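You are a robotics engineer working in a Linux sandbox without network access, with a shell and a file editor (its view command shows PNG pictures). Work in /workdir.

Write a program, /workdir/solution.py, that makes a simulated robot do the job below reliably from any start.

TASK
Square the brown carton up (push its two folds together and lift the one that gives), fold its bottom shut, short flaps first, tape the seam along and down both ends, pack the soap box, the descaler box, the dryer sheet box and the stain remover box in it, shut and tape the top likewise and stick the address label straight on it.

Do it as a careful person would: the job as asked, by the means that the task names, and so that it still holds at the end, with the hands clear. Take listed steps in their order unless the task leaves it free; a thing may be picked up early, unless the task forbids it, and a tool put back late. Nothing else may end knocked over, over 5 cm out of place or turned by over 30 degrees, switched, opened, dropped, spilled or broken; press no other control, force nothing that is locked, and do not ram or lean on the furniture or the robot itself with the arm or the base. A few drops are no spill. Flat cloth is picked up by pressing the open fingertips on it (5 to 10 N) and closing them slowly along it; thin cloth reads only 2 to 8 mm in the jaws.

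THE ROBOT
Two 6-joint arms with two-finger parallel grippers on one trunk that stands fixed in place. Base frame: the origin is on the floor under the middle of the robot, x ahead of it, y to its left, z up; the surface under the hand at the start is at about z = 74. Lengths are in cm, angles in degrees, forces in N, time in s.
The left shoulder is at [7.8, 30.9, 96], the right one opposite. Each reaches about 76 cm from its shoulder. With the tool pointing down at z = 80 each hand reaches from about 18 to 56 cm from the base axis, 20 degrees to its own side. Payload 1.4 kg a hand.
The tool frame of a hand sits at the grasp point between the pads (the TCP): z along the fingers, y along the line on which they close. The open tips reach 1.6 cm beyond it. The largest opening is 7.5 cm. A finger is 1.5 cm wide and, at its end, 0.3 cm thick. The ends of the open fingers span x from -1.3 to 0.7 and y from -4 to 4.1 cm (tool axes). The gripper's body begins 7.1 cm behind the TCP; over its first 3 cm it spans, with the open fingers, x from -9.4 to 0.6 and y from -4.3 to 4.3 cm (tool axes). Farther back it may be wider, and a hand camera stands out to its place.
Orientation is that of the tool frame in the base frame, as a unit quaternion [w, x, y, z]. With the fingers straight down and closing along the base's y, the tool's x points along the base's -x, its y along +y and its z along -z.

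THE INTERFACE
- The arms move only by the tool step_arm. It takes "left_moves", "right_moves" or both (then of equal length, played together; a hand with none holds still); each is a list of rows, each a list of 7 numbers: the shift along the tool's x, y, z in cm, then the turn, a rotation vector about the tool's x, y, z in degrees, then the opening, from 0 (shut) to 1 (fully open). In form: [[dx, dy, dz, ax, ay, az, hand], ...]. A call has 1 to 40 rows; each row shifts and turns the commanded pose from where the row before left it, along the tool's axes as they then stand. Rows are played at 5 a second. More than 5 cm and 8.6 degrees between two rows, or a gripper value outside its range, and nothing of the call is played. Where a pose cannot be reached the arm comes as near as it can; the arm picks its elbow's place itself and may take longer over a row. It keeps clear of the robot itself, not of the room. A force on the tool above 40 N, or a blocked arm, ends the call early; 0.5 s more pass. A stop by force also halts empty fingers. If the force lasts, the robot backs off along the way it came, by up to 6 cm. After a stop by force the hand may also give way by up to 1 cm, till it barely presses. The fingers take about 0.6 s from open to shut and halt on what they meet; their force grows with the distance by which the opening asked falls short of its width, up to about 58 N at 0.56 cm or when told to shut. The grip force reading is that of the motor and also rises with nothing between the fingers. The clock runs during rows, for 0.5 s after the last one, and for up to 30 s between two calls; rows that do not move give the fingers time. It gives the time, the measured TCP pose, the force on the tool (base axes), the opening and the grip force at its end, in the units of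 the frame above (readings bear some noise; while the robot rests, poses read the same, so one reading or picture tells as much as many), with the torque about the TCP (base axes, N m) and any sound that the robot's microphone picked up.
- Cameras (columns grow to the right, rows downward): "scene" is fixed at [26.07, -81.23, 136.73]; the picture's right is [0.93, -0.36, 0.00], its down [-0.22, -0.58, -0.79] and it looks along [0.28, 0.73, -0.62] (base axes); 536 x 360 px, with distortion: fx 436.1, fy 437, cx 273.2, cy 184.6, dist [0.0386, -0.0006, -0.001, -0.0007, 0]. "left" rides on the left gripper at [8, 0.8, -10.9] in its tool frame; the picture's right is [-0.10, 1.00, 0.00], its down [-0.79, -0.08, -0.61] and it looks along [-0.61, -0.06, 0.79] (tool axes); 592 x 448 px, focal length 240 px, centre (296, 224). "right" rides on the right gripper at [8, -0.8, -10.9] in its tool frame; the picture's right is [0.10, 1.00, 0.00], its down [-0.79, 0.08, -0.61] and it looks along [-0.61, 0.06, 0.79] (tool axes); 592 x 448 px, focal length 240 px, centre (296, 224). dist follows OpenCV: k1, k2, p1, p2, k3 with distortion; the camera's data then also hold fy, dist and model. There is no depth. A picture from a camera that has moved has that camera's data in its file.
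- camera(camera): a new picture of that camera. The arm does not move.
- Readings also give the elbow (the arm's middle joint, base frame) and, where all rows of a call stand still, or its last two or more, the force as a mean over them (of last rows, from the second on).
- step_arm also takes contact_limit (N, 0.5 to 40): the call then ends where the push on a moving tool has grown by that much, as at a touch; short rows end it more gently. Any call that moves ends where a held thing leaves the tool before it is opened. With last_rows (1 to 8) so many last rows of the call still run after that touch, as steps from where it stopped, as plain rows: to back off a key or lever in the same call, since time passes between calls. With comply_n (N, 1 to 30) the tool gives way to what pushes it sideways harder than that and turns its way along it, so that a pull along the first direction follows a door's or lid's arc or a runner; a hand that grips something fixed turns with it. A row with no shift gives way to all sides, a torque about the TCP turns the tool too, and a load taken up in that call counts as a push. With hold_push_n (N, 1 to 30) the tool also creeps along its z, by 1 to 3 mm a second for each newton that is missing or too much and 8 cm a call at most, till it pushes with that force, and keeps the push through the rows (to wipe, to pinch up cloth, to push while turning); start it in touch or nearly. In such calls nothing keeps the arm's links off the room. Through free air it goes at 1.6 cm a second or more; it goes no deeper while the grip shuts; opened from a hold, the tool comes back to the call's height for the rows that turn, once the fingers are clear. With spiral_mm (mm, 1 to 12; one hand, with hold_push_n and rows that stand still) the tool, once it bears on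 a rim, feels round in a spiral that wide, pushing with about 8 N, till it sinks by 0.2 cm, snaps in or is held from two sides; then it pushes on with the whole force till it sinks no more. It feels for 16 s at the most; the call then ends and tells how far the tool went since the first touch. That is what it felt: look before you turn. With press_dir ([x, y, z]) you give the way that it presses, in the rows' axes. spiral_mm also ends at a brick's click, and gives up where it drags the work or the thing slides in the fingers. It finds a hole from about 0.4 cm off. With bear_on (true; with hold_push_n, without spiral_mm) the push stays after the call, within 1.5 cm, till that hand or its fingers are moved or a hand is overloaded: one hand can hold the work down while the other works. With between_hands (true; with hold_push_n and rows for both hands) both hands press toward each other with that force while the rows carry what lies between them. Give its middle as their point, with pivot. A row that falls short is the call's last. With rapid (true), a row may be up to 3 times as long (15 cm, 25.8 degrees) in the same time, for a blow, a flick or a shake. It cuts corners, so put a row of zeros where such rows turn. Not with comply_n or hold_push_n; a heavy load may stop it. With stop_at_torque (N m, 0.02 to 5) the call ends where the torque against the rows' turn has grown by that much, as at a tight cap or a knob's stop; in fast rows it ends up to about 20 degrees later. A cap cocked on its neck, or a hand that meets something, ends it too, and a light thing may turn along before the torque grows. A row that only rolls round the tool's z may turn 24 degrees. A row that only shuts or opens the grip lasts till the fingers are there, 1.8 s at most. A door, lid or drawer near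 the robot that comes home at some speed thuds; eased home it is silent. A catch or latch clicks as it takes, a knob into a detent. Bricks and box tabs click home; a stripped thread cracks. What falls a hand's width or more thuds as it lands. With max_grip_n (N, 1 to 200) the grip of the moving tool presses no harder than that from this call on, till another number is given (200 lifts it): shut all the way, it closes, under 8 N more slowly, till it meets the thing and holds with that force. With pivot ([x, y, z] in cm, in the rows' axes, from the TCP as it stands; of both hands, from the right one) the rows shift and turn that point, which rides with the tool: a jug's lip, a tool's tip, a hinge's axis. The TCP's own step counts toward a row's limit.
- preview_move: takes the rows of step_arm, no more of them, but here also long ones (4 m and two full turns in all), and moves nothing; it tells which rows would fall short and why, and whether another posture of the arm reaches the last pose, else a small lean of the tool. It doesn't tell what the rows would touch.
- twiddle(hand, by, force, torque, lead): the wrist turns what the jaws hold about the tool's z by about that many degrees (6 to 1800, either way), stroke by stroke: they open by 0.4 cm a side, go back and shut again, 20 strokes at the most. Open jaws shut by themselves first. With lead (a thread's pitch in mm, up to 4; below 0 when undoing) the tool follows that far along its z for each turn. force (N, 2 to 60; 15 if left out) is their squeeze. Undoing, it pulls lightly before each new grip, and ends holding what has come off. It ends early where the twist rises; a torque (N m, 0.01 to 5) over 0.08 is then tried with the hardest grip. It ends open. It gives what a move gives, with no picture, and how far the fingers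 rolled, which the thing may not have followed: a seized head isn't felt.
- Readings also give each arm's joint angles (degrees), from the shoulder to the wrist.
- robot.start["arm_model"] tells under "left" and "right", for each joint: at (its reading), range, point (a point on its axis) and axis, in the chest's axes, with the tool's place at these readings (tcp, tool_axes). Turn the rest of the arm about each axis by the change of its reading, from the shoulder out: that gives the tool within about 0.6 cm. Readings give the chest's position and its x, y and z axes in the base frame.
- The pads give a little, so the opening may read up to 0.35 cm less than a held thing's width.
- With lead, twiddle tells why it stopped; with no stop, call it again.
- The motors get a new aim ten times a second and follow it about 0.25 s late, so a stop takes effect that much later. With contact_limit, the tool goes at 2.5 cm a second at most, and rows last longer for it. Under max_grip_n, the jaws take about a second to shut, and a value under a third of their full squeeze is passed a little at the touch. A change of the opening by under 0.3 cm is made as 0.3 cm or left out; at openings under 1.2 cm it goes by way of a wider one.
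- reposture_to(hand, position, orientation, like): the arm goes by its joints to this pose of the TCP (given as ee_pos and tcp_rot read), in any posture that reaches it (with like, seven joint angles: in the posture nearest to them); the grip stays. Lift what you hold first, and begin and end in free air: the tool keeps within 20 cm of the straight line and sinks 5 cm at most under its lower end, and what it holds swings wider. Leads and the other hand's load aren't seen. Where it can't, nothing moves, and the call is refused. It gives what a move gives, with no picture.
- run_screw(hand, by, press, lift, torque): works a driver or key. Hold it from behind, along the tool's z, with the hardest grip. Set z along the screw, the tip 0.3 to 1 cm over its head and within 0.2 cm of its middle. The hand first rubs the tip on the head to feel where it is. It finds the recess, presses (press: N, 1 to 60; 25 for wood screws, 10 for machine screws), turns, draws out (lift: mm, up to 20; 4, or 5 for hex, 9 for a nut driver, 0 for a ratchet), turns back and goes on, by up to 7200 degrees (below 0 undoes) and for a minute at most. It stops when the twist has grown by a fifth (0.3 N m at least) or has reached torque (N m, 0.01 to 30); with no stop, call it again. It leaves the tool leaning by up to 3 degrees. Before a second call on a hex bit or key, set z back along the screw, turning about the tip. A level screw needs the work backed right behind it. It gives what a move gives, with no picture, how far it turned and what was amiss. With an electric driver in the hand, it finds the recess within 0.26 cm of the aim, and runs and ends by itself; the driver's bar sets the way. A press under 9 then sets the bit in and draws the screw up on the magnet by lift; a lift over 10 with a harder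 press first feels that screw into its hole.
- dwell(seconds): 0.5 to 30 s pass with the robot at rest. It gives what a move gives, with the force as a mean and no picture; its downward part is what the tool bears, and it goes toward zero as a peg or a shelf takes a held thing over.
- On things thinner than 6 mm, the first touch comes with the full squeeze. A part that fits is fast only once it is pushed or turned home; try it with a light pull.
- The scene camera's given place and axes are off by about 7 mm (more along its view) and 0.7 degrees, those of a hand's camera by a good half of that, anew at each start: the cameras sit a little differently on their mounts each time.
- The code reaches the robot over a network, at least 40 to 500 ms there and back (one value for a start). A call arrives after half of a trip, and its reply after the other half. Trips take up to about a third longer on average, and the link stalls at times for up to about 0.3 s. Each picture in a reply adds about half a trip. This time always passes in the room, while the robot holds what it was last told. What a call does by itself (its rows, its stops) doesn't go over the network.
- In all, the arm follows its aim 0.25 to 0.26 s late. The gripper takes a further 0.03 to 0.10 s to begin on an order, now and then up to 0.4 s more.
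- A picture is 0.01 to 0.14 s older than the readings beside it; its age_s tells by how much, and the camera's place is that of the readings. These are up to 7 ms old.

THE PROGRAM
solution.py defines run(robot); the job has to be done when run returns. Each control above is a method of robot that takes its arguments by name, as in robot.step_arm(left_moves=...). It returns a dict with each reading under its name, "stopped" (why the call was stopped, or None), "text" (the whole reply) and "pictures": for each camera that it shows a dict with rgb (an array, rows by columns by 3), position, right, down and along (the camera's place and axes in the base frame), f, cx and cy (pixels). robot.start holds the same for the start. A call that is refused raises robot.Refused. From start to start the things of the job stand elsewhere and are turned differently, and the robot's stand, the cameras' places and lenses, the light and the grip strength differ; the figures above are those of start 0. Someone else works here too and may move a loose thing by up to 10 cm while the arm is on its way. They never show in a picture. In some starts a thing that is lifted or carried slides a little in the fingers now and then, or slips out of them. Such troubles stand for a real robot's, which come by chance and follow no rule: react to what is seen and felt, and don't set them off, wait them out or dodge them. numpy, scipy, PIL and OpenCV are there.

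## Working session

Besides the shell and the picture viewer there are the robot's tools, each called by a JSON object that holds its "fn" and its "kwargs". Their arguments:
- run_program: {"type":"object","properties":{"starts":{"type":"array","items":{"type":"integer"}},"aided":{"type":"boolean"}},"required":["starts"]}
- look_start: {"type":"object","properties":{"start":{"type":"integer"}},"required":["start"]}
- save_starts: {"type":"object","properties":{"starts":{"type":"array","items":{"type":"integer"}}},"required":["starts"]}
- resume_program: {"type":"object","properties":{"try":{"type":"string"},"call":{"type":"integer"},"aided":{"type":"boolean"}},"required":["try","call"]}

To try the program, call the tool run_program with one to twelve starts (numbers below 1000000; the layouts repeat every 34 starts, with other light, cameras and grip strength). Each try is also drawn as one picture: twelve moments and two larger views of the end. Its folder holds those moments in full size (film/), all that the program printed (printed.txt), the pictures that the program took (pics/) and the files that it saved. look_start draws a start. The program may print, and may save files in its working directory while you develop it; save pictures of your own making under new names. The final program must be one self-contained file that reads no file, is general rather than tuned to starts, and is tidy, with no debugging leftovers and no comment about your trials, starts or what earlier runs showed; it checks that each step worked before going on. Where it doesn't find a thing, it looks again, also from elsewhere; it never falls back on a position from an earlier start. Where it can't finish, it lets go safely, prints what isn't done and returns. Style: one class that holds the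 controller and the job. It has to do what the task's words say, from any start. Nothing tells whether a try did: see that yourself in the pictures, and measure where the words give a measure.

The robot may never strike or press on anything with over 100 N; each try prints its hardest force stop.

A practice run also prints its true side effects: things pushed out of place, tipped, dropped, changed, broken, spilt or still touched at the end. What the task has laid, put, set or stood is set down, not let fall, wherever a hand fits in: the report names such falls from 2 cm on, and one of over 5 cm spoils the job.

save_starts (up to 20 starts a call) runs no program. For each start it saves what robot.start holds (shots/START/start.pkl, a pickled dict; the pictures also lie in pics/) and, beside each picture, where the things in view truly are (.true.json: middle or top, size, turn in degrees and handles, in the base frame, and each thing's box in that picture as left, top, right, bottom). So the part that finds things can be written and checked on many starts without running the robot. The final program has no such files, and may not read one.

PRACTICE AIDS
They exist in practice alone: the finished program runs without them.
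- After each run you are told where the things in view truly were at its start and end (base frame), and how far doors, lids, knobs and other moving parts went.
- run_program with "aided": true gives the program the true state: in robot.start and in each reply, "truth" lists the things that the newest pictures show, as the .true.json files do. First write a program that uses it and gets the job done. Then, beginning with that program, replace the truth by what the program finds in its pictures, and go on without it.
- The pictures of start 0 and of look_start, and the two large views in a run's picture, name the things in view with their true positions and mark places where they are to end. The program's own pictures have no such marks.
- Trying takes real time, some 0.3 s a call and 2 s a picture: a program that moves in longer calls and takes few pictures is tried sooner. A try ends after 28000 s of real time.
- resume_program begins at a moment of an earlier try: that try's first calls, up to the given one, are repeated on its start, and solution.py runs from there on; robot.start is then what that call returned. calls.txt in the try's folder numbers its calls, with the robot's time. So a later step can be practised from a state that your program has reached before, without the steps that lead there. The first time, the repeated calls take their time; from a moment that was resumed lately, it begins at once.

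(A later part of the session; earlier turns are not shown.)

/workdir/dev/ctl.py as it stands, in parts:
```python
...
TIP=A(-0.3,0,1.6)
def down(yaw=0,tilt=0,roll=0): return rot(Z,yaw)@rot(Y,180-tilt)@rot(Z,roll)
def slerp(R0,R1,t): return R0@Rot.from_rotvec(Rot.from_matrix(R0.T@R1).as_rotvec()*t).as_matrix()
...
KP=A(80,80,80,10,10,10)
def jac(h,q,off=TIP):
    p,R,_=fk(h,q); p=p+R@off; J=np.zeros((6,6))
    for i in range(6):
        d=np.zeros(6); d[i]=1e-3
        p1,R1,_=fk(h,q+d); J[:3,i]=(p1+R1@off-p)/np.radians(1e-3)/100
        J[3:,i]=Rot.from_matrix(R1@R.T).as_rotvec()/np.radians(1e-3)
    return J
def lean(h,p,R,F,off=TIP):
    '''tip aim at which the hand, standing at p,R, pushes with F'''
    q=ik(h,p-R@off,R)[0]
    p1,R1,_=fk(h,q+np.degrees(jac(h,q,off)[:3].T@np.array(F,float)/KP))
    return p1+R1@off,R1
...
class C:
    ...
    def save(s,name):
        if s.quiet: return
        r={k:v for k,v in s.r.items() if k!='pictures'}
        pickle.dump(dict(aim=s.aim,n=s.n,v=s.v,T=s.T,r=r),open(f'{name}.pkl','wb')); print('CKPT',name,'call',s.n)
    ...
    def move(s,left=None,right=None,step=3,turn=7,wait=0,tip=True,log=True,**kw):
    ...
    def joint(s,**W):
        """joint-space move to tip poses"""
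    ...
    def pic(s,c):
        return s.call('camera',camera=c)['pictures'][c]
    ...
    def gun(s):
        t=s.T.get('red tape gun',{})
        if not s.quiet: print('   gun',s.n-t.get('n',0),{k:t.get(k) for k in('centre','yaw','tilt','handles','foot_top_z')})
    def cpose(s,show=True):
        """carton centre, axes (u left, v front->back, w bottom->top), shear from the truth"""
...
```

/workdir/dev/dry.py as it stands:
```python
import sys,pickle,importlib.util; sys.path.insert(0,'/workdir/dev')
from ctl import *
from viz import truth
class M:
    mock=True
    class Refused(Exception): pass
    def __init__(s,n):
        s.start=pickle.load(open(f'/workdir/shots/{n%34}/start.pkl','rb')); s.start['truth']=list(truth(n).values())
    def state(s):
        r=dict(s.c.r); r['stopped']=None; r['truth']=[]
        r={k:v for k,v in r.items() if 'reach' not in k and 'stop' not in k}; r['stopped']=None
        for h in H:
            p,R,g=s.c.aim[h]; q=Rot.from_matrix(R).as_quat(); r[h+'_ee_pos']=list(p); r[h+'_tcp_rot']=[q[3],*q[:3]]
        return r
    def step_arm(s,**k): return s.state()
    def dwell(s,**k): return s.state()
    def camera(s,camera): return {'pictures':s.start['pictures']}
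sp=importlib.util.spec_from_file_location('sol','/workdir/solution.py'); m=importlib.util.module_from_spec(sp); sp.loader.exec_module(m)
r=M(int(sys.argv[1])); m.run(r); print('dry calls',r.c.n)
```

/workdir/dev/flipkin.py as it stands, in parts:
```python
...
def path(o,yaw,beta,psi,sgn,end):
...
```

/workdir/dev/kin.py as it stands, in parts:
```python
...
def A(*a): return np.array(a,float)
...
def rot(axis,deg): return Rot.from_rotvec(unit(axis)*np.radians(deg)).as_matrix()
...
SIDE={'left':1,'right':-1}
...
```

{"fn": "resume_program", "kwargs": {"try": "026_start3", "call": 83, "aided": true}}

```text
start 3: the program ran to its end; ended at 217 s after 24 calls; force stops 0; side effects: none; picture: runs/029_start3/film.png
truly, at the start (base frame, cm): brown carton middle [42.4, -1.5, 74.2], turned -90.0 degrees; soap box middle [29.6, 16.2, 75.6], turned 169.0 degrees; brown carton inside top [37.9, -1.5, 81.8], turned -90.0 degrees; descaler box middle [44.7, 35.2, 76.1], turned 68.0 degrees; dryer sheet box middle [46.5, 22.9, 75.8], turned 116.0 degrees; stain remover box middle [57.9, 13.4, 75.8], turned -13.0 degrees; address label middle [56.9, 25.5, 81.5], turned -90.0 degrees; brown carton back bottom flap middle [33.5, -16.5, 75.1], turned to 0.0 degrees (shut 90.0, open 0.0); brown carton front bottom flap middle [33.5, -1.5, 74.2], turned to 0.0 degrees (shut 90.0, open 0.0); brown carton left bottom flap middle [33.9, 1.5, 74.8], turned to 0.0 degrees (shut 90.0, open 0.0); brown carton right bottom flap middle [33.9, -19.5, 74.4], turned to -0.0 degrees (shut 90.0, open 0.0); brown carton back wall middle [42.4, -16.5, 75.1], turned to 178.0 degrees (shut 90.0, open 0.0); brown carton left wall middle [42.4, 1.5, 74.8], turned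 to 2.0 degrees (shut 90.0, open 0.0); brown carton right wall middle [42.4, -19.5, 74.4], turned to 2.0 degrees (shut 90.0, open 0.0); brown carton back top flap middle [51.3, -16.5, 75.1], turned to 0.0 degrees (shut 90.0, open 0.0); brown carton front top flap middle [51.3, -1.5, 74.2], turned to 0.0 degrees (shut 90.0, open 0.0)
truly, at the end (base frame, cm): brown carton middle [46.0, 2.6, 86.6], turned -174.0 degrees; soap box middle [29.4, 17.0, 75.6], turned 176.0 degrees; brown carton inside top [46.8, -5.1, 91.1], turned -174.0 degrees; descaler box middle [44.7, 35.2, 76.1], turned 68.0 degrees; dryer sheet box middle [46.5, 22.9, 75.8], turned 116.0 degrees; brown carton front bottom flap middle [46.0, 2.5, 95.5], turned to 1.3 degrees (shut 90.0, open 0.0); brown carton back bottom flap middle [47.3, -10.6, 94.9], turned to 33.2 degrees (shut 90.0, open 0.0); brown carton right bottom flap middle [39.9, -5.8, 91.7], turned to 85.0 degrees (shut 90.0, open 0.0); brown carton back wall middle [47.6, -12.7, 86.6], turned to 90.0 degrees (shut 90.0, open 0.0); brown carton right wall middle [36.1, -6.2, 86.6], turned to 90.0 degrees (shut 90.0, open 0.0); brown carton left bottom flap middle [53.6, -4.4, 91.6], turned to 85.1 degrees (shut 90.0, open 0.0); brown carton front top flap middle [46.0, 2.3, 77.8], turned to 4.5 degrees (shut 90.0, open 0.0); brown carton left wall middle [57.4, -4.0, 86.6], turned to 90.0 degrees (shut 90.0, open 0.0); brown carton back top flap middle [47.5, -12.6, 77.8], turned to 1.6 degrees (shut 90.0, open 0.0); brown carton right top flap middle [36.1, -6.2, 78.1], turned to -0.0 degrees (shut 90.0, open 0.0); brown carton left top flap middle [57.3, -4.0, 78.2], turned to 1.3 degrees (shut 90.0, open 0.0)
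truly, parts that move: brown carton back bottom flap turns from 90 (shut) to 0 (open) degrees: 0 at the start, -0.8 to 48.5 on the way, 33.2 at the end; brown carton front bottom flap turns from 90 (shut) to 0 (open) degrees: 0 at the start, 0 to 13.9 on the way, 1.3 at the end; brown carton left bottom flap turns from 90 (shut) to 0 (open) degrees: 0 at the start, 0 to 114.7 on the way, 85.1 at the end; brown carton right bottom flap turns from 90 (shut) to 0 (open) degrees: -0 at the start, -0 to 110.8 on the way, 85 at the end; brown carton back wall turns from 90 (shut) to 0 (open) degrees: 178 at the start, 90 to 178 on the way, 90 at the end; brown carton left wall turns from 90 (shut) to 0 (open) degrees: 2 at the start, 2 to 90 on the way, 90 at the end; brown carton right wall turns from 90 (shut) to 0 (open) degrees: 2 at the start, 2 to 90 on the way, 90 at the end; brown carton back top flap turns from 90 (shut) to 0 (open) degrees: 0 at the start, -14.2 to 2.7 on the way, 1.6 at the end
:1 lB:84 rB:89 rt:-0
CKPT a call 93
#94 L tip[ 42.2  10.2 101.8] e[0.2 0.3 0.2] 0d F[-2.  0. -1.] g0.00
#95 L tip[45.   4.7 97.4] e[-0.5  1.9 -0.5] 3d F[-3.  6.  0.] g0.00 R tip[39.6 -9.8 95. ] e[ 0.4 -2.8  0.1] 7d F[ 1. -6.  3.] g0.27
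   carton c[43.6 -4.  86.6] yaw -66 u_z -0 w_el -90 shear -2 n11 bB:47 bt:1 fB:5 ft:0 lB:85 rB:88 rt:-0
#96 L tip[45.3  4.2 95.1] e[0.  2.  0.5] 3d F[-2.  4.  2.] g0.00 R tip[ 39.6 -10.2  95. ] e[ 0.3 -2.6  0.1] 7d F[-1. -4.  2.] g0.27
   carton c[43.9 -4.6 86.7] yaw -69 u_z -0 w_el -90 shear -1 n11 bB:47 bt:1 fB:5 ft:-2 lB:86 rB:88 rt:-0
#97 L tip[45.3  3.7 92.2] e[0.7 1.1 2.2] 2d F[-3.  5.  8.] g0.00 R tip[ 39.7 -10.7  95. ] e[ 0.2 -1.8  0.1] 5d F[ 0. -4.  0.] g0.27
   carton c[44.  -5.1 86.7] yaw -70 u_z -0 w_el -90 shear -1 n11 bB:48 fB:1 ft:-5 lB:86 lt:1 rB:88 rt:-0
#98 L tip[45.4  3.4 92.1] e[1.4 0.1 4.2] 5d F[-4.  6. 11.] g0.00 R tip[ 39.7 -11.   94.9] e[ 0.1 -1.4  0.1] 4d F[ 1. -4.  0.] g0.27
   carton c[44.1 -5.5 86.6] yaw -70 u_z 0 w_el -90 shear -1 n11 bB:48 fB:1 ft:-9 lB:86 lt:1 rB:88 rt:-0
#99 L tip[45.3  3.6 91.4] e[ 5.3 -3.   8.5] 19d F[-3.  4. 23.] g0.00
   carton c[44.1 -5.5 86.6] yaw -70 u_z 0 w_el -90 shear -1 n11 bB:48 fB:1 ft:-10 lB:86 lt:1 rB:88 rt:-0
#100 R tip[ 34.  -13.6  95.9] e[0.1 0.2 0.1] 0d F[ 1. -0. -0.] g3.77
   carton c[44.3 -6.1 86.6] yaw -70 u_z -0 w_el -90 shear -0 n11 bB:26 fB:1 ft:-14 lB:83 lt:1 rB:84 rt:-0
#101 R tip[ 43.4 -17.5 100.5] e[-0.2 -0.2 -0.2] 0d F[-5.  1. -2.] g0.00
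   {'the left forearm leant on something, up to 4 N': ''}
#102 R tip[39.4 -8.8 99.2] e[ 2.3 -0.2  4.5] 10d F[ 1. -7. 13.] g0.00
   carton c[43.9 -1.7 86.6] yaw -69 u_z -0 w_el -90 shear -0 n11 bB:19 fB:12 ft:12 lB:81 lt:1 rB:81 rt:-0
   {'the left forearm leant on something, up to 5 N': ''}
#103 R tip[39.  -7.6 98.4] e[2.1 1.  7.2] 13d F[ -2. -11.  23.] g0.00
   carton c[43.7 -0.9 86.4] yaw -70 u_z 0 w_el -89 shear 0 n12 bB:22 bt:-14 fB:14 ft:18 lB:82 lt:1 rB:82 rt:-0
   {'the left forearm leant on something, up to 5 N': ''}
#104 R tip[38.8 -7.2 98. ] e[1.6 1.8 8.4] 15d F[ -5. -10.  25.] g0.00
   carton c[43.7 -0.7 86.4] yaw -70 u_z -0 w_el -89 shear 0 n12 bB:26 bt:-14 fB:14 ft:18 lB:83 lt:1 rB:83 rt:-0
   {'the left forearm leant on something, up to 5 N': ''}
#106 L tip[ 42.7   9.3 101.2] e[ 0.2  0.2 -0.4] 0d F[-0.  0. -1.] g0.00 R tip[ 42.3 -15.6 101.4] e[-0.3 -0.1 -0.3] 0d F[-3.  1. -3.] g0.00
   carton c[46.8 -5.1 86.6] yaw -84 u_z -0 w_el -90 shear 0 n11 bB:33 bt:2 fB:1 ft:4 lB:85 rB:85 rt:-0
CKPT b call 107
```

```bash
cd /workdir; cat runs/029_start3/printed.txt | head -22
```

```text
   carton c[38.3  0.7 86.6] yaw -1 u_z 0 w_el -90 shear -2 n10 bB:1 fB:0 lB:70 lt:1 rB:68 rt:-0
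#84 L tip[35.9 -4.5 96.7] e[0.2 0.3 0. ] 0d F[-1.  2. -1.] g0.00 R tip[ 45.7 -17.3 100.7] e[-0.1  0.1  0. ] 0d F[ 0.  0. -0.] g4.49
#85 L tip[35.9 -4.2 90.2] e[ 0.9 -0.6  1.3] 3d F[-0. -1.  3.] g0.00 R tip[45.8 -5.4 96.6] e[-0.1 -0.1  0.3] 0d F[1. 0. 0.] g4.49
#86 R tip[45.8 -5.4 96.6] e[-0.1 -0.   0.3] 0d F[-2. -1. -1.] g0.27
   carton c[38.2  0.8 86.7] yaw -1 u_z -0 w_el -90 shear -2 n12 bB:-1 bt:0 fB:0 ft:1 lB:70 lt:1 rB:111 rt:-0
#87 R tip[44.5 -5.5 96.3] e[1.  0.7 2.6] 5d F[5. 0. 6.] g0.27
   carton c[38.2  0.8 86.6] yaw -1 u_z 0 w_el -90 shear -2 n12 bB:15 bt:0 fB:0 ft:1 lB:70 lt:1 rB:111 rt:-0
#88 L tip[36.3  6.5 95.4] e[ 0.5  0.2 -0.3] 0d F[-2. -0. -1.] g0.00
   carton c[38.1  0.8 86.6] yaw -1 u_z 0 w_el -90 shear -2 n12 bB:15 bt:0 fB:0 ft:1 lB:70 lt:1 rB:104 rt:-0
#89 L tip[35.8  6.7 90.8] e[ 0.7 -0.5  1.3] 3d F[ 0. -2.  3.] g0.00
   carton c[38.2  0.8 86.6] yaw -2 u_z -0 w_el -90 shear -2 n12 bB:15 bt:0 fB:0 ft:1 lB:115 lt:1 rB:88 rt:-0
#90 R tip[43.4 -5.4 95.9] e[1.3 0.8 3. ] 6d F[0. 1. 6.] g0.27
   carton c[38.2  0.8 86.6] yaw -2 u_z -0 w_el -90 shear -2 n12 bB:30 bt:0 fB:0 ft:1 lB:115 lt:1 rB:88 rt:-0
#91 R tip[42.7 -5.4 95.1] e[1.7 0.8 3.5] 7d F[ 1. -1.  5.] g0.27
   carton c[38.5  0.8 86.6] yaw -2 u_z 0 w_el -90 shear -2 n12 bB:47 bt:3 fB:0 ft:-1 lB:115 lt:1 rB:88 rt:-0
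#92 L tip[ 38.   22.2 101.8] e[ 0.   0.3 -0.2] 1d F[-1. -1. -1.] g0.00 R tip[42.6 -5.4 95.2] e[ 0.2 -0.   0.3] 1d F[-1. -1.  2.] g0.27
   carton c[38.5  0.8 86.6] yaw -1 u_z 0 w_el -90 shear -2 n12 bB:47 bt:1 fB:0 ft:-1 lB:84 lt:1 rB:89 rt:-0
#93 R tip[39.6 -9.6 95.3] e[ 0.1 -0.2  0.4] 0d F[-0. -1.  3.] g0.27
   carton c[43.5 -3.4 86.8] yaw -63 u_z 0 w_el -89 shear -2 n11 bB:47 bt:1 fB:0 ft:1 lB:84 rB:89 rt:-0
CKPT a call 93
#94 L tip[ 42.2  10.2 101.8] e[0.2 0.3 0.2] 0d F[-2.  0. -1.] g0.00
#95 L tip[45.   4.7 97.4] e[-0.5  1.9 -0.5] 3d F[-3.  6.  0.] g0.00 R tip[39.6 -9.8 95. ] e[ 0.4 -2.8  0.1] 7d F[ 1. -6.  3.] g0.27
```

```bash
cd /workdir
python3 - <<'E'
s=open('dev/ctl.py').read()
s=s.replace("def lean(h,p,R,F,off=TIP):","def lean(h,p,R,F,off=TIP,M=(0,0,0)):")
s=s.replace("jac(h,q,off)[:3].T@np.array(F,float)/KP","jac(h,q,off).T@np.r_[F,np.array(M,float)/100]/KP")
open('dev/ctl.py','w').write(s)
E
cat > solution.py <<'E'
import sys; sys.path.insert(0,'/workdir/dev')
from ctl import *
def run(robot):
    c=C(robot,'/workdir/runs/029_start3/a.pkl')
    o=A(43,-3,91.65); G=rot(Z,27)
    P=lambda x,y,z:o+G@A(x,y,z)
    def pinch(b,x=-6,g=0,F=A(0,0,0),at=None,M=0):
        Q=G@rot(X,-b); p=o+G@A(0,-7.5,0)+Q@A(x,-0.15,4.6)
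        Mv=-G@X*M+(np.cross(at-p,F) if at is not None else 0)
        return (*lean('right',p,Q@down(0,58),F,M=Mv),g)
    RR={'left':G@rot(X,-35)@down(0,10),'right':G@rot(X,35)@down(0,28)}
    def fold(h,a,M,x,r=5.5,off=0.7):
        a=np.radians(a); s=SIDE[h]
        p=P(x,s*(7.5-r*np.sin(a)+off*np.cos(a)),r*np.cos(a)+off*np.sin(a)); n=G@A(0,-s*np.cos(a),-np.sin(a))*M/r
        return (*lean(h,p,RR[h],n),0),n,p
    c.joint(left=(P(4,12,10),RR['left'],0))
    c.move(right=pinch(66,F=A(0,0,-3),M=40),step=1,turn=4,wait=1); c.cpose()
    for ss in (((-10,66),(0,66),(10,66),(20,66)),((30,66),(45,66)),((50,50),(55,38)),((70,35),(90,35))):
        W=[fold('left',a,42*np.clip(a/20,0,1),4) for a,b in ss]
        c.move(left=[w[0] for w in W],right=[pinch(s[1],F=-w[1]*A(1,1,0),at=w[2],M=40*(s[1]-35)/31) for w,s in zip(W,ss)],step=1.5,wait=1); c.cpose()
    hold=lean('left',P(3,1.7,0.4),RR['left'],A(0,0,-16))
    c.move(left=hold,step=1,wait=1); c.cpose()
    c.move(right=[pinch(33,g=0.5),pinch(33,-13,g=0.5)]); c.cpose()
    c.move(right=(P(-12,-12,8),RR['right'],0))
    for ss in ((10,25,35,45),(60,75),(90,)):
        c.move(right=[fold('right',a,42*np.clip((a-30)/25,0,1),-6)[0] for a in ss],step=1.5,wait=1); c.cpose()
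    c.pic('scene')
    c.move(**{h:[fold(h,a,M,x)[0] for a,M in((85,35),(60,8),(30,0))]+[(P(x,SIDE[h]*11,10),RR[h],0)] for h,x in(('left',4),('right',-6))}); c.cpose()
    c.pic('scene'); c.save('a')
    t=c.T['red tape gun']; F=rot(Z,t['yaw']); og=A(*t['handles'][0])
    Pg=lambda x,y,z:og+F@A(x,y,z)
    c.joint(right=(Pg(-3,0,14),F@down(0,35),1),left=(A(30,12,102),down(-20,30),1))
    c.move(right=[(Pg(-1,0,4),F@down(0,35),1),(Pg(2.5,0,-2.0),F@down(0,35),1)],step=1.5); c.gun(); c.pic('right')
    c.move(right=(None,None,0),wait=4); c.gun(); c.save('b')
E
python3 dev/dry.py 3
```

```text
  !! 98 arms 0.6
dry calls 112
```

{"fn": "resume_program", "kwargs": {"try": "029_start3", "call": 93, "aided": true}}

```text
start 3: the program ran to its end; ended at 227 s after 19 calls; force stops 0; side effects: parcel gun is still touched; picture: runs/030_start3/film.png
truly, at the start (base frame, cm): brown carton middle [42.4, -1.5, 74.2], turned -90.0 degrees; soap box middle [29.6, 16.2, 75.6], turned 169.0 degrees; brown carton inside top [37.9, -1.5, 81.8], turned -90.0 degrees; descaler box middle [44.7, 35.2, 76.1], turned 68.0 degrees; dryer sheet box middle [46.5, 22.9, 75.8], turned 116.0 degrees; stain remover box middle [57.9, 13.4, 75.8], turned -13.0 degrees; address label middle [56.9, 25.5, 81.5], turned -90.0 degrees; brown carton back bottom flap middle [33.5, -16.5, 75.1], turned to 0.0 degrees (shut 90.0, open 0.0); brown carton front bottom flap middle [33.5, -1.5, 74.2], turned to 0.0 degrees (shut 90.0, open 0.0); brown carton left bottom flap middle [33.9, 1.5, 74.8], turned to 0.0 degrees (shut 90.0, open 0.0); brown carton right bottom flap middle [33.9, -19.5, 74.4], turned to -0.0 degrees (shut 90.0, open 0.0); brown carton back wall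 middle [42.4, -16.5, 75.1], turned to 178.0 degrees (shut 90.0, open 0.0); brown carton left wall middle [42.4, 1.5, 74.8], turned to 2.0 degrees (shut 90.0, open 0.0); brown carton right wall middle [42.4, -19.5, 74.4], turned to 2.0 degrees (shut 90.0, open 0.0); brown carton back top flap middle [51.3, -16.5, 75.1], turned to 0.0 degrees (shut 90.0, open 0.0); brown carton front top flap middle [51.3, -1.5, 74.2], turned to 0.0 degrees (shut 90.0, open 0.0)
truly, at the end (base frame, cm): brown carton middle [38.5, 11.2, 86.6], turned -142.0 degrees; brown carton inside top [43.2, 5.2, 91.1], turned -142.0 degrees; stain remover box middle [58.2, 14.2, 75.8], turned -23.0 degrees; red tape gun middle [47.4, -41.1, 76.9], turned 9.0 degrees; brown carton front bottom flap middle [38.2, 11.5, 95.5], turned to -5.8 degrees (shut 90.0, open 0.0); brown carton right bottom flap middle [37.7, 0.8, 91.6], turned to 85.6 degrees (shut 90.0, open 0.0); brown carton left bottom flap middle [48.5, 9.4, 91.9], turned to 81.9 degrees (shut 90.0, open 0.0); brown carton right wall middle [34.7, -1.5, 86.6], turned to 89.0 degrees (shut 90.0, open 0.0); brown carton back bottom flap middle [46.7, 0.3, 95.1], turned to 26.5 degrees (shut 90.0, open 0.0); brown carton front top flap middle [38.5, 11.1, 77.8], turned to 1.1 degrees (shut 90.0, open 0.0); brown carton left wall middle [51.5, 11.7, 86.6], turned to 89.0 degrees (shut 90.0, open 0.0); brown carton back wall middle [47.8, -1.0, 86.6], turned to 91.0 degrees (shut 90.0, open 0.0); brown carton right top flap middle [34.7, -1.5, 78.2], turned to -0.0 degrees (shut 90.0, open 0.0); brown carton left top flap middle [51.5, 11.6, 78.2], turned to 1.3 degrees (shut 90.0, open 0.0); brown carton back top flap middle [47.8, -1.0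, 77.8], turned to 0.0 degrees (shut 90.0, open 0.0); label feeder middle [59.5, 25.5, 77.7], turned -90.0 degrees
truly, parts that move: brown carton back bottom flap turns from 90 (shut) to 0 (open) degrees: 0 at the start, -0.8 to 59.4 on the way, 26.5 at the end; brown carton front bottom flap turns from 90 (shut) to 0 (open) degrees: 0 at the start, -17.6 to 0.3 on the way, -5.8 at the end; brown carton left bottom flap turns from 90 (shut) to 0 (open) degrees: 0 at the start, 0 to 117.5 on the way, 81.9 at the end; brown carton right bottom flap turns from 90 (shut) to 0 (open) degrees: -0 at the start, -0 to 110.8 on the way, 85.6 at the end; brown carton back wall turns from 90 (shut) to 0 (open) degrees: 178 at the start, 91 to 178 on the way, 91 at the end; brown carton left wall turns from 90 (shut) to 0 (open) degrees: 2 at the start, 2 to 89 on the way, 89 at the end; brown carton right wall turns from 90 (shut) to 0 (open) degrees: 2 at the start, 2 to 89 on the way, 89 at the end; brown carton back top flap turns from 90 (shut) to 0 (open) degrees: 0 at the start, -0.7 to 2.7 on the way, 0 at the end
:9 lB:87 rB:89 rt:-0
#97 L tip[44.7  2.  94.7] e[0.2 0.3 0.1] 0d F[ 3. -1.  0.] g0.00 R tip[39.  -5.3 95.1] e[0.4 0.4 1.9] 4d F[-1. -1.  5.] g0.28
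   carton c[42.8  0.3 87.2] yaw -56 u_z -0 w_el -84 shear -2 n11 bB:59 fB:-17 ft:9 lB:87 lt:1 rB:89 rt:-0
  !! 98 arms 0.6
#98 L tip[44.7  1.7 93.7] e[ 0.4 -0.   0.6] 1d F[-1.  0.  1.] g0.00 R tip[39.4 -6.9 95.8] e[0.2 0.1 0.4] 1d F[0. 0. 0.] g0.27
   carton c[41.9  0.6 86.7] yaw -57 u_z 0 w_el -90 shear -2 n12 bB:36 bt:1 fB:-7 ft:3 lB:82 lt:1 rB:88 rt:-0
#99 L tip[44.7  1.8 90.4] e[ 1.6 -1.1  2.5] 6d F[ 2. -1.  3.] g0.00 R tip[39.5 -7.5 95.9] e[-0.3  2.5  0.4] 6d F[-2.  3.  2.] g0.27
   carton c[42.   0.3 86.7] yaw -58 u_z 0 w_el -90 shear -2 n12 bB:32 bt:2 fB:-11 ft:1 lB:103 lt:1 rB:88 rt:-0
#100 L tip[43.1  2.4 87.3] e[ 4.  -2.6  3.7] 12d F[ 5. -3.  6.] g0.00
   carton c[41.7  1.1 86.7] yaw -56 u_z 1 w_el -90 shear -3 n11 bB:31 bt:1 fB:-15 ft:4 lB:113 lt:1 rB:88
#101 R tip[ 33.9 -13.2  95.7] e[0.1 0.3 0.1] 1d F[2. 1. 0.] g3.78
   carton c[39.7  2.8 86.7] yaw -54 u_z 0 w_el -90 shear -2 n11 bB:25 bt:1 fB:-6 ft:2 lB:117 lt:1 rB:88
#102 R tip[ 37.8 -19.1  99.5] e[ 0.   0.  -0.1] 0d F[-2.  0. -1.] g0.00
#103 R tip[38.1 -9.  95.2] e[ 0.1 -0.1  0.1] 0d F[ 1. -0.  0.] g0.00
   carton c[39.7  2.9 86.7] yaw -54 u_z 0 w_el -90 shear -2 n11 bB:25 bt:1 fB:-6 ft:2 lB:118 lt:1 rB:88
#104 R tip[37.1 -8.6 92. ] e[0.3 0.1 1. ] 1d F[ 1. -2.  3.] g0.00
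   carton c[39.6  3.3 86.6] yaw -54 u_z 0 w_el -90 shear -2 n11 bB:27 bt:-0 fB:-6 ft:3 lB:117 lt:1 rB:87
#105 R tip[37.  -9.2 90.1] e[-0.2  0.1  0.8] 1d F[-1. -0.  1.] g0.00
   carton c[39.7  3.4 86.6] yaw -54 u_z 0 w_el -90 shear -1 n11 bB:27 bt:-1 fB:-6 ft:3 lB:116 lt:1 rB:86
#107 L tip[ 42.    8.6 101.3] e[ 0.4 -0.  -0.3] 0d F[ 1.  0. -0.] g0.00 R tip[ 42.7 -15.6 101.4] e[ 0.  -0.1 -0.2] 0d F[-3.  1. -1.] g0.00
   carton c[43.2  3.7 86.6] yaw -60 u_z 0 w_el -90 shear -1 n12 bB:26 bt:-1 fB:-6 ft:1 lB:82 lt:1 rB:86 rt:-0
CKPT a call 108
#109 R tip[ 35.3 -44.7  91.1] e[-0.1  0.2  0.2] 1d F[ 2. -1.  0.] g7.48 L tip[ 30.4  12.  101.9] e[ 0.4  0.  -0.1] 0d F[ 2. -0. -1.] g7.50
#110 R tip[ 40.5 -44.1  75. ] e[-0.3 -0.2  0.1] 0d F[-2.  0.  1.] g7.48
   gun 0 {'centre': [47.3, -41.1, 76.9], 'yaw': 10.0, 'tilt': 0, 'handles': [[38.4, -44.4, 76.9]], 'foot_top_z': [74.0, 79.8]}
#112 R tip[ 40.6 -44.3  75. ] e[-0.3 -0.3  0.1] 0d F[-2.  0.  2.] g2.18
   gun 0 {'centre': [47.4, -41.1, 76.9], 'yaw': 9.0, 'tilt': 0, 'handles': [[38.4, -44.4, 76.9]], 'foot_top_z': [74.0, 79.8]}
CKPT b call 112
```

```bash
cd /workdir; cat runs/030_start3/printed.txt | head -14
```

```text
#94 L tip[ 41.2   9.7 101.8] e[0.1 0.2 0.2] 0d F[ 1. -0.  1.] g0.00
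#95 R tip[39.3 -7.8 95. ] e[0.6 1.6 2.7] 8d F[-4.  0. 10.] g0.31
   carton c[43.4 -2.2 87.3] yaw -61 u_z -0 w_el -85 shear -2 n11 bB:59 bt:1 fB:-18 ft:0 lB:86 rB:89 rt:-0
#96 L tip[44.7  2.6 98. ] e[ 0.1  0.4 -0. ] 0d F[1. 0. 1.] g0.00 R tip[39.  -5.2 95.1] e[ 0.6 -0.4  1.9] 5d F[-1. -4.  7.] g0.27
   carton c[42.7  0.2 87.2] yaw -56 u_z -0 w_el -84 shear -2 n11 bB:59 bt:1 fB:-17 ft:9 lB:87 rB:89 rt:-0
#97 L tip[44.7  2.  94.7] e[0.2 0.3 0.1] 0d F[ 3. -1.  0.] g0.00 R tip[39.  -5.3 95.1] e[0.4 0.4 1.9] 4d F[-1. -1.  5.] g0.28
   carton c[42.8  0.3 87.2] yaw -56 u_z -0 w_el -84 shear -2 n11 bB:59 fB:-17 ft:9 lB:87 lt:1 rB:89 rt:-0
  !! 98 arms 0.6
#98 L tip[44.7  1.7 93.7] e[ 0.4 -0.   0.6] 1d F[-1.  0.  1.] g0.00 R tip[39.4 -6.9 95.8] e[0.2 0.1 0.4] 1d F[0. 0. 0.] g0.27
   carton c[41.9  0.6 86.7] yaw -57 u_z 0 w_el -90 shear -2 n12 bB:36 bt:1 fB:-7 ft:3 lB:82 lt:1 rB:88 rt:-0
#99 L tip[44.7  1.8 90.4] e[ 1.6 -1.1  2.5] 6d F[ 2. -1.  3.] g0.00 R tip[39.5 -7.5 95.9] e[-0.3  2.5  0.4] 6d F[-2.  3.  2.] g0.27
   carton c[42.   0.3 86.7] yaw -58 u_z 0 w_el -90 shear -2 n12 bB:32 bt:2 fB:-11 ft:1 lB:103 lt:1 rB:88 rt:-0
#100 L tip[43.1  2.4 87.3] e[ 4.  -2.6  3.7] 12d F[ 5. -3.  6.] g0.00
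   carton c[41.7  1.1 86.7] yaw -56 u_z 1 w_el -90 shear -3 n11 bB:31 bt:1 fB:-15 ft:4 lB:113 lt:1 rB:88
```

```bash
cd /workdir
cat > solution.py <<'E'
import sys; sys.path.insert(0,'/workdir/dev')
from ctl import *
def run(robot):
    c=C(robot,'/workdir/runs/026_start3/b.pkl')
    o1,Rc,sh=c.cpose()
    yaw=np.degrees(np.arctan2(Rc[1,0],Rc[0,0])); o=A(o1[0],o1[1],91.65); G=rot(Z,yaw)
    P=lambda x,y,z:o+G@A(x,y,z)
    def pinch(b,x=-6.5,g=0,F=(0,0,0),o=o,G=G):
        Q=G@rot(X,-b); p=o+G@A(0,-7.5,0)+Q@A(x,-0.15,4.6)
        return (*lean('right',p,Q@down(0,60),F),g)
    RL=G@down(180,42)
    def press(x,z,F=0): return (*lean('left',P(x,2.5,z),RL,A(0,0,-F)),0)
    c.move(left=[press(6,10),press(-5.5,5)],right=(P(-18,-7.65,9),G@down(-10,55),0.6))
    c.move(left=press(-5.5,-0.8,4),right=[pinch(0,-13,0.6),pinch(0,g=0.6)],wait=1); c.move(right=(None,None,0),wait=3)
    c.move(right=pinch(17,F=(0,0,-4)),step=1,turn=4,wait=1)
    c.move(left=[press(-5.5,4),press(5.5,4),press(5.5,-0.8,4)],step=2)
    c.move(right=pinch(48,F=(0,0,-4)),step=1,turn=4,wait=1); c.cpose()
    def fold(h,s,a,M,x,r=5.8,off=0.7,drag=0,F=A(0,0,0)):
        R=G@rot(X,-s*15)@down(180*(h=='left'),42)
        a=np.radians(a); d=np.radians(drag)
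        p=P(x,s*(7.5-r*np.sin(a)+off*np.cos(a)),r*np.cos(a)+off*np.sin(a)); n=G@A(0,-s*np.cos(a+d),-np.sin(a+d))*M/r/np.cos(d)
        return (*lean(h,p,R,n+F),0),n
    c.move(left=[press(6,7.5),fold('left',-1,48,0,4,off=3)[0],fold('left',-1,48,25,4,drag=20)[0]],step=2,wait=1); c.cpose()
    c.move(left=fold('left',-1,50,42,4,drag=22)[0],right=pinch(48,g=0.35),wait=2); c.cpose()
    c.move(right=pinch(48,-13,g=0.35)); c.cpose()
    c.move(left=[fold('left',-1,a,42,4,drag=min(20,90-a))[0] for a in (60,75,90)],step=1.5,wait=1); c.cpose()
    c.move(left=fold('left',-1,90,100,4)[0],step=1,wait=1); c.cpose()
    c.move(right=[(P(-15,8,6),G@down(0,45),0),fold('right',1,-15,0,-9)[0],fold('right',1,-10,0,-2)[0]])
    for ss in ((0,10,20),(30,45),(60,75),(90,)):
        W=[fold('right',1,a,42*np.clip(a/20,0,1),-2) for a in ss]
        c.move(right=[w[0] for w in W],left=[fold('left',-1,90,100,4,F=-w[1]*A(1,1,0)*0.6)[0] for w in W],step=1.5,wait=1); c.cpose()
    c.pic('scene')
    c.move(**{h:[fold(h,s,a,M,x)[0] for a,M in((88,40),(65,10),(35,0))]+[(P(x*2,s*5,10),None,0)] for h,s,x in(('left',-1,4),('right',1,-2))},step=2); o1,Rc,sh=c.cpose()
    c.pic('scene'); c.save('a')
    if not c.quiet: yaw=np.degrees(np.arctan2(Rc[1,0],Rc[0,0])); o=A(o1[0],o1[1],91.65); G=rot(Z,yaw)
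    c.move(left=[(P(13,0,10),RL),(A(36,22,102),down(-50,25))],right=[(P(-15,0,8),None,0.5),pinch(45,-13,0.5,o=o,G=G)])
    c.move(right=pinch(45,g=0.5,o=o,G=G)); c.move(right=(None,None,0),wait=3); c.cpose()
    o2=A(43,-3,91.65); G2=rot(Z,27)
    c.move(right=[pinch(45,o=o+(o2-o)*t+Z*0.7*(0<t<1),G=slerp(G,G2,t)) for t in (0.01,0.25,0.5,0.75,0.99,1)],step=1.5,turn=5,wait=1)
    c.move(right=(None,None,0.5),wait=2); c.move(right=pinch(45,-13,0.5,o=o2,G=G2)); c.cpose()
    t=c.T['red tape gun']; F=rot(Z,t['yaw']); og=A(*t['handles'][0])
    Pg=lambda x,y,z:og+F@A(x,y,z)
    c.joint(right=(Pg(-3,0,14),F@down(0,35),1),left=(A(30,12,102),down(-20,30),1))
    c.move(right=[(Pg(-1,0,4),F@down(0,35),1),(Pg(3.5,0,-2.0),F@down(0,35),1)],step=1.5); c.gun(); c.pic('right')
    c.move(right=(None,None,0),wait=4); c.gun(); c.save('b')
E
python3 dev/dry.py 3
```

```text
  !! 101 left margin -10.8 [-16.4  43.4  38.   98.8  44.1  68.5]
  !! 103 left margin -2.8 [-15.7  34.6  52.6  90.8  43.3  69.4]
dry calls 112
```

```bash
cd /workdir; sed -i "s/R=G@rot(X,-s\*15)@down/R=G@rot(X,-15*(s>0))@down/" solution.py; python3 dev/dry.py 3
```

```text
dry calls 112
```

{"fn": "resume_program", "kwargs": {"try": "026_start3", "call": 83, "aided": true}}

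```text
start 3: the program ran to its end; ended at 227 s after 29 calls; force stops 0; side effects: parcel gun is still touched; picture: runs/031_start3/film.png
truly, at the start (base frame, cm): brown carton middle [42.4, -1.5, 74.2], turned -90.0 degrees; soap box middle [29.6, 16.2, 75.6], turned 169.0 degrees; brown carton inside top [37.9, -1.5, 81.8], turned -90.0 degrees; descaler box middle [44.7, 35.2, 76.1], turned 68.0 degrees; dryer sheet box middle [46.5, 22.9, 75.8], turned 116.0 degrees; stain remover box middle [57.9, 13.4, 75.8], turned -13.0 degrees; address label middle [56.9, 25.5, 81.5], turned -90.0 degrees; brown carton back bottom flap middle [33.5, -16.5, 75.1], turned to 0.0 degrees (shut 90.0, open 0.0); brown carton front bottom flap middle [33.5, -1.5, 74.2], turned to 0.0 degrees (shut 90.0, open 0.0); brown carton left bottom flap middle [33.9, 1.5, 74.8], turned to 0.0 degrees (shut 90.0, open 0.0); brown carton right bottom flap middle [33.9, -19.5, 74.4], turned to -0.0 degrees (shut 90.0, open 0.0); brown carton back wall middle [42.4, -16.5, 75.1], turned to 178.0 degrees (shut 90.0, open 0.0); brown carton left wall middle [42.4, 1.5, 74.8], turned to 2.0 degrees (shut 90.0, open 0.0); brown carton right wall middle [42.4, -19.5, 74.4], turned to 2.0 degrees (shut 90.0, open 0.0); brown carton back top flap middle [51.3, -16.5, 75.1], turned to 0.0 degrees (shut 90.0, open 0.0); brown carton front top flap middle [51.3, -1.5, 74.2], turned to 0.0 degrees (shut 90.0, open 0.0)
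truly, at the end (base frame, cm): brown carton middle [22.0, 9.8, 86.2], turned -84.0 degrees; brown carton inside top [29.5, 10.5, 90.9], turned -84.0 degrees; stain remover box middle [58.2, 14.2, 75.8], turned -23.0 degrees; red tape gun middle [47.3, -40.9, 76.9], turned 9.0 degrees; brown carton back bottom flap middle [36.0, 10.5, 95.4], turned to 16.0 degrees (shut 90.0, open 0.0); brown carton front bottom flap middle [21.7, 9.8, 95.1], turned to -0.1 degrees (shut 90.0, open 0.0); brown carton left bottom flap middle [28.7, 17.2, 92.3], turned to 71.6 degrees (shut 90.0, open 0.0); brown carton right bottom flap middle [30.4, 3.4, 91.3], turned to 87.8 degrees (shut 90.0, open 0.0); brown carton back wall middle [37.4, 10.6, 86.7], turned to 92.6 degrees (shut 90.0, open 0.0); brown carton left wall middle [28.7, 20.8, 86.4], turned to 87.4 degrees (shut 90.0, open 0.0); brown carton right wall middle [30.7, -0.4, 86.5], turned to 87.4 degrees (shut 90.0, open 0.0); brown carton left top flap middle [28.9, 20.8, 77.9], turned to 0.5 degrees (shut 90.0, open 0.0); brown carton back top flap middle [37.2, 10.6, 77.8], turned to 6.8 degrees (shut 90.0, open 0.0); brown carton front top flap middle [22.2, 9.8, 77.3], turned to -1.3 degrees (shut 90.0, open 0.0); brown carton right top flap middle [31.0, -0.4, 78.0], turned to 0.6 degrees (shut 90.0, open 0.0); label feeder middle [59.5, 25.5, 77.7], turned -90.0 degrees
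truly, parts that move: brown carton back bottom flap turns from 90 (shut) to 0 (open) degrees: 0 at the start, -0.9 to 46.9 on the way, 16 at the end; brown carton front bottom flap turns from 90 (shut) to 0 (open) degrees: 0 at the start, -0.3 to 0.3 on the way, -0.1 at the end; brown carton left bottom flap turns from 90 (shut) to 0 (open) degrees: 0 at the start, 0 to 115.2 on the way, 71.6 at the end; brown carton right bottom flap turns from 90 (shut) to 0 (open) degrees: -0 at the start, -0 to 111.2 on the way, 87.8 at the end; brown carton back wall turns from 90 (shut) to 0 (open) degrees: 178 at the start, 91.8 to 178 on the way, 92.6 at the end; brown carton left wall turns from 90 (shut) to 0 (open) degrees: 2 at the start, 2 to 88.2 on the way, 87.4 at the end; brown carton right wall turns from 90 (shut) to 0 (open) degrees: 2 at the start, 2 to 88.2 on the way, 87.4 at the end; brown carton back top flap turns from 90 (shut) to 0 (open) degrees: 0 at the start, -3.2 to 19.7 on the way, 6.8 at the end
 tip[ 38.1 -12.9  95.8] e[0. 0. 0.] 0d F[-0. -1. -2.] g1.62
#96 L tip[36.5 11.6 86.8] e[3.  2.4 0.8] 6d F[ 6. 13.  4.] g0.00 R tip[34.8 -8.4 95.7] e[-0.8 -6.  -2. ] 15d F[ -6. -16.   4.] g0.28
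   carton c[29.4 -1.7 86.5] yaw -6 u_z -0 w_el -88 shear -2 n11 bB:20 bt:-3 fB:-0 lB:77 lt:1 rB:87 rt:-1
#97 L tip[36.9 11.6 86.8] e[2.7 2.5 0.9] 5d F[ 6. 13.  2.] g0.00 R tip[36.  -8.4 95.4] e[-0.2 -5.2  0.8] 12d F[ -7. -16.  14.] g0.29
   carton c[30.2 -1.8 86.5] yaw -3 u_z -0 w_el -89 shear -2 n11 bB:19 bt:2 fB:-0 lB:76 lt:1 rB:86 rt:-1
#98 L tip[39.  11.6 86.7] e[3.3 2.6 0.8] 7d F[ 8. 12.  0.] g0.00 R tip[37.7 -8.4 94.7] e[ 2.3 -4.7  4.2] 14d F[ -6. -18.  24.] g0.32
   carton c[31.8 -2.1 86.3] yaw -2 u_z 0 w_el -89 shear -2 n11 bB:20 bt:15 fB:-0 lB:77 lt:0 rB:87 rt:-1
#99 L tip[39.4 12.  86.6] e[2.9 3.  0.6] 6d F[ 6. 14.  0.] g0.00 R tip[38.5 -8.1 94.4] e[ 4.  -4.2  5.9] 17d F[ -9. -19.  27.] g0.36
   carton c[32.3 -1.9 86.3] yaw -0 u_z 0 w_el -90 shear -2 n11 bB:22 bt:20 fB:-0 lB:78 lt:1 rB:87 rt:-2
#101 L tip[ 43.7   8.9 102.2] e[0.4 0.2 0.6] 1d F[-2.  0. -1.] g0.00 R tip[ 33.   -3.5 100.7] e[-0.2 -0.2 -0.9] 2d F[ 0. -0. -3.] g0.27
   carton c[25.4  5.6 95.1] yaw 4 u_z 22 w_el -91 shear -2 n11 bB:16 bt:6 fB:-0 lB:72 lt:1 rB:88 rt:0
CKPT a call 102
#103 L tip[ 36.   22.2 102.3] e[-0.1  0.2  0.2] 2d F[-1.  0. -1.] g0.00 R tip[30.9 -6.9 95.2] e[0.1 0.1 0.1] 0d F[-0.  0.  1.] g3.74
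#104 R tip[30.3 -0.8 94.8] e[ 0.  -0.2 -0.2] 0d F[-1. -2. -1.] g3.74
#105 R tip[30.4 -0.7 94.9] e[ 0.1 -0.1 -0.1] 0d F[0. 1. 0.] g0.00
   carton c[29.7 10.2 86.4] yaw 6 u_z -0 w_el -88 shear -3 n12 bB:16 bt:7 fB:-0 ft:-1 lB:72 lt:0 rB:88 rt:1
#106 R tip[39.1 -9.9 94.9] e[-0.1 -0.1 -0.1] 1d F[-1.  0. -0.] g0.00
#107 R tip[39.2 -9.9 95. ] e[-0. -0. -0.] 0d F[-0.  0.  0.] g3.79
#108 R tip[ 33.7 -12.6  95.2] e[0.3 0.2 0.2] 0d F[ 1.  2. -0.] g3.79
   carton c[29.7 10.2 86.4] yaw 6 u_z -0 w_el -88 shear -3 n12 bB:16 bt:7 fB:-0 ft:-1 lB:72 lt:0 rB:88 rt:1
#109 R tip[ 35.3 -44.8  90.8] e[-0.2  0.1 -0.1] 0d F[-2.  2. -1.] g7.50 L tip[ 30.3  12.2 102.6] e[0.3 0.2 0.6] 1d F[-1.  2. -1.] g7.50
#110 R tip[ 41.5 -43.7  74.7] e[-0.3  0.1 -0.1] 0d F[-1.  1.  0.] g7.50
   gun 0 {'centre': [47.3, -41.1, 76.9], 'yaw': 10.0, 'tilt': 0, 'handles': [[38.4, -44.4, 76.9]], 'foot_top_z': [74.0, 79.8]}
#112 R tip[ 41.6 -43.7  74.7] e[-0.2  0.1 -0.2] 0d F[-0.  1.  2.] g2.18
   gun 0 {'centre': [47.3, -40.9, 76.9], 'yaw': 9.0, 'tilt': 0, 'handles': [[38.3, -44.1, 76.9]], 'foot_top_z': [74.0, 79.8]}
CKPT b call 112
```

```bash
cd /workdir; cat runs/031_start3/printed.txt | head -24
```

```text
   carton c[38.3  0.7 86.6] yaw -1 u_z 0 w_el -90 shear -2 n10 bB:1 fB:0 lB:70 lt:1 rB:68 rt:-0
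#84 L tip[35.9 -4.5 96.6] e[ 0.2  0.3 -0. ] 0d F[-2.  2. -1.] g0.00 R tip[ 45.7 -17.4 100.7] e[-0.1  0.   0. ] 0d F[ 0.  0. -0.] g4.49
#85 L tip[35.9 -4.2 90.2] e[ 0.9 -0.6  1.2] 3d F[ 0. -1.  3.] g0.00 R tip[45.9 -5.9 96.4] e[ 0.  -0.   0.1] 0d F[2. 0. 1.] g4.49
#86 R tip[45.9 -5.8 96.4] e[0.  0.  0.1] 0d F[ 0. -0.  0.] g0.27
#87 R tip[44.6 -6.  96.2] e[1.  0.6 2.4] 5d F[ 3. -0.  6.] g0.27
#88 L tip[35.9  6.7 90.7] e[ 0.8 -0.5  1.3] 3d F[ 0. -1.  2.] g0.00
#89 R tip[42.7 -5.9 95. ] e[1.7 0.7 3.3] 7d F[-0. -1.  6.] g0.27
   carton c[38.5  0.7 86.6] yaw -2 u_z -0 w_el -90 shear -2 n12 bB:46 bt:2 fB:0 ft:-0 lB:115 lt:1 rB:88 rt:-0
#90 L tip[42.5  5.1 96.3] e[ 2.3 -0.4  2.1] 7d F[0. 1. 4.] g0.00
   carton c[38.4  0.7 86.6] yaw -2 u_z 0 w_el -90 shear -2 n12 bB:47 bt:2 fB:0 ft:0 lB:85 lt:1 rB:89 rt:-0
#91 L tip[40.   6.3 93.5] e[ 1.1 -0.   0.8] 3d F[2. 0. 2.] g0.00 R tip[42.3 -5.7 94.8] e[-0.2  0.2 -0. ] 1d F[ 1. -1.  1.] g2.66
   carton c[33.7  0.1 86.7] yaw 10 u_z -0 w_el -90 shear -2 n12 bB:25 bt:-1 fB:0 ft:2 lB:78 lt:1 rB:88 rt:-0
#92 R tip[ 42.4 -12.   94.9] e[0.1 0.3 0.1] 0d F[-0. -0. -0.] g2.60
   carton c[34.4 -5.1 86.6] yaw 6 u_z -0 w_el -90 shear -2 n11 bB:24 bt:-1 fB:0 lB:78 lt:1 rB:88 rt:-0
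#93 L tip[39.1  6.5 89.7] e[0.4 0.1 0.2] 1d F[2. 0. 0.] g0.00
   carton c[34.1 -5.6 86.6] yaw 8 u_z -0 w_el -90 shear -3 n11 bB:24 bt:-1 fB:0 lB:78 lt:1 rB:88 rt:-0
#94 L tip[37.3  8.7 86.7] e[ 0.9 -0.2  0.7] 2d F[-0. -0.  1.] g0.00
   carton c[33.4 -6.1 86.6] yaw 13 u_z -0 w_el -90 shear -3 n11 bB:25 bt:-1 fB:0 lB:78 lt:1 rB:88 rt:-0
   {'stopped in row 3 (right hand)': 'the held thing left the tool; the commanded pose is now the measured one'}
  STOP stopped in row 3 (right hand): the held thing left the tool; the commanded pose is now the measured one
#95 R tip[ 38.1 -12.9  95.8] e[0. 0. 0.] 0d F[-0. -1. -2.] g1.62
#96 L tip[36.5 11.6 86.8] e[3.  2.4 0.8] 6d F[ 6. 13.  4.] g0.00 R tip[34.8 -8.4 95.7] e[-0.8 -6.  -2. ] 15d F[ -6. -16.   4.] g0.28
   carton c[29.4 -1.7 86.5] yaw -6 u_z -0 w_el -88 shear -2 n11 bB:20 bt:-3 fB:-0 lB:77 lt:1 rB:87 rt:-1
#97 L tip[36.9 11.6 86.8] e[2.7 2.5 0.9] 5d F[ 6. 13.  2.] g0.00 R tip[36.  -8.4 95.4] e[-0.2 -5.2  0.8] 12d F[ -7. -16.  14.] g0.29
```

```bash
cd /workdir
cat > solution.py <<'E'
import sys; sys.path.insert(0,'/workdir/dev')
from ctl import *
def run(robot):
    c=C(robot,'/workdir/runs/026_start3/b.pkl')
    o1,Rc,sh=c.cpose()
    yaw=np.degrees(np.arctan2(Rc[1,0],Rc[0,0])); o=A(o1[0],o1[1],91.65); G=rot(Z,yaw)
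    P=lambda x,y,z:o+G@A(x,y,z)
    def pinch(b,x=-6.5,g=0,F=A(0,0,0),at=None,M=0,pose=None):
        oo,GG=pose or (o,G)
        Q=GG@rot(X,-b); p=oo+GG@A(0,-7.5,0)+Q@A(x,-0.15,4.0)
        Mv=-GG@X*M+(np.cross(at-p,F) if at is not None else 0)
        return (*lean('right',p,Q@down(0,69),F,M=Mv),g)
    RL=G@down(180,42)
    def press(x,z,F=0): return (*lean('left',P(x,2.5,z),RL,A(0,0,-F)),0)
    c.move(left=[press(6,10),press(-5.5,5)],right=(P(-18,-7.65,9),G@down(-10,55),0.6))
    c.move(left=press(-5.5,-0.8,4),right=[pinch(0,-13,0.6),pinch(0,g=0.6)],wait=1); c.move(right=(None,None,0),wait=3)
    c.move(right=pinch(15,F=A(0,0,-4),M=30),step=1,turn=4,wait=1)
    c.move(left=[press(-5.5,4),press(5.5,4),press(5.5,-0.8,4)],step=2)
    c.move(right=pinch(47,F=A(0,0,-4),M=40),step=1,turn=4,wait=1); c.cpose()
    c.move(left=[press(7,4),press(12,11),(A(38,22,102),down(-50,25))],right=pinch(47))
    o2=A(43,-3,91.65); G2=rot(Z,27)
    c.move(right=[pinch(47,pose=(o+(o2-o)*t+Z*0.7*(0<t<1),slerp(G,G2,t))) for t in (0.01,0.25,0.5,0.75,0.99,1)],step=1.5,turn=5,wait=1)
    o,G=o2,G2; c.cpose(); c.save('a')
    c.move(right=pinch(66,F=A(0,0,-4),M=40),step=1,turn=4,wait=1); c.cpose()
    RV=G@down(0,5)
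    def sweep(v,h,g=1,F=A(0,0,0),x=5): return (*lean('left',P(x,v,h),RV,F),g)
    c.joint(left=sweep(7,10)); c.move(left=sweep(6,5.6))
    for W in (((4,5.6,0,0),(2.5,5.5,15,6),(1.5,5.2,25,7)),((0,4.6,40,7),)):
        Fs=[G@A(0,-np.cos(np.radians(b)),-np.sin(np.radians(b)))*f for v,h,b,f in W]
        c.move(left=[sweep(v,h,F=f) for (v,h,_,_),f in zip(W,Fs)],right=[pinch(66,F=-f*A(1,1,0)-Z*2,at=P(5,5,5),M=40) for f in Fs],step=1,wait=1); c.cpose()
    c.move(left=sweep(0,3.5,F=A(0,0,-8)),right=pinch(52),step=1,wait=1); c.cpose()
    c.move(right=pinch(50,g=0.35),wait=2); c.cpose(); c.move(right=pinch(50,-13,g=0.35)); c.cpose()
    for h,g,f in ((2.2,0.7,12),(0.3,0.45,15),(0.3,0.45,20)):
        c.move(left=sweep(0,h,g,A(0,0,-f)),step=1,wait=1); c.cpose()
    c.pic('scene')
    c.move(left=[sweep(0,2.5,0.7,A(0,0,-4)),sweep(0,6,0.8),sweep(3,10,1)],step=1.5); c.cpose()
    t=c.T['red tape gun']; F=rot(Z,t['yaw']); og=A(*t['handles'][0])
    Pg=lambda x,y,z:og+F@A(x,y,z)
    c.joint(right=(Pg(-3,0,14),F@down(0,35),1),left=(A(30,12,102),down(-20,30),1))
    c.move(right=[(Pg(-1,0,4),F@down(0,35),1),(Pg(3.5,0,-2.0),F@down(0,35),1)],step=1.5); c.gun(); c.pic('right')
    c.move(right=(None,None,0),wait=4); c.gun(); c.save('b')
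E
python3 dev/dry.py 3
```

```text
  !! 93 left margin -20.9 [-30.   54.6  13.8 108.9  -4.2 -56.9]
  !! 94 left margin -16.5 [-30.6  59.   13.8 104.5  -4.2 -57.5]
  !! 95 left margin -15.7 [-31.9  60.   13.8 103.7  -4.3 -58.8]
  !! 96 left margin -11.0 [-34.9  64.   14.   94.   -2.2 -62.3]
  !! 97 left margin -11.8 [-34.1  66.2  15.   99.8  -5.4 -61. ]
  !! 100 left margin -10.6 [-34.1  66.3  16.7  98.6  -5.5 -61. ]
  !! 101 left margin -9.0 [-34.1  69.   17.3  97.   -6.  -61. ]
  !! 102 left margin -8.2 [-34.1  73.2  16.9  96.2  -6.9 -61. ]
  !! 104 left margin -19.1 [-32.5  56.6  13.8 107.1  -4.3 -59.4]
  !! 105 left margin -15.3 [-33.1  51.3  20.8 103.3  -4.8 -56.2]
dry calls 108
```

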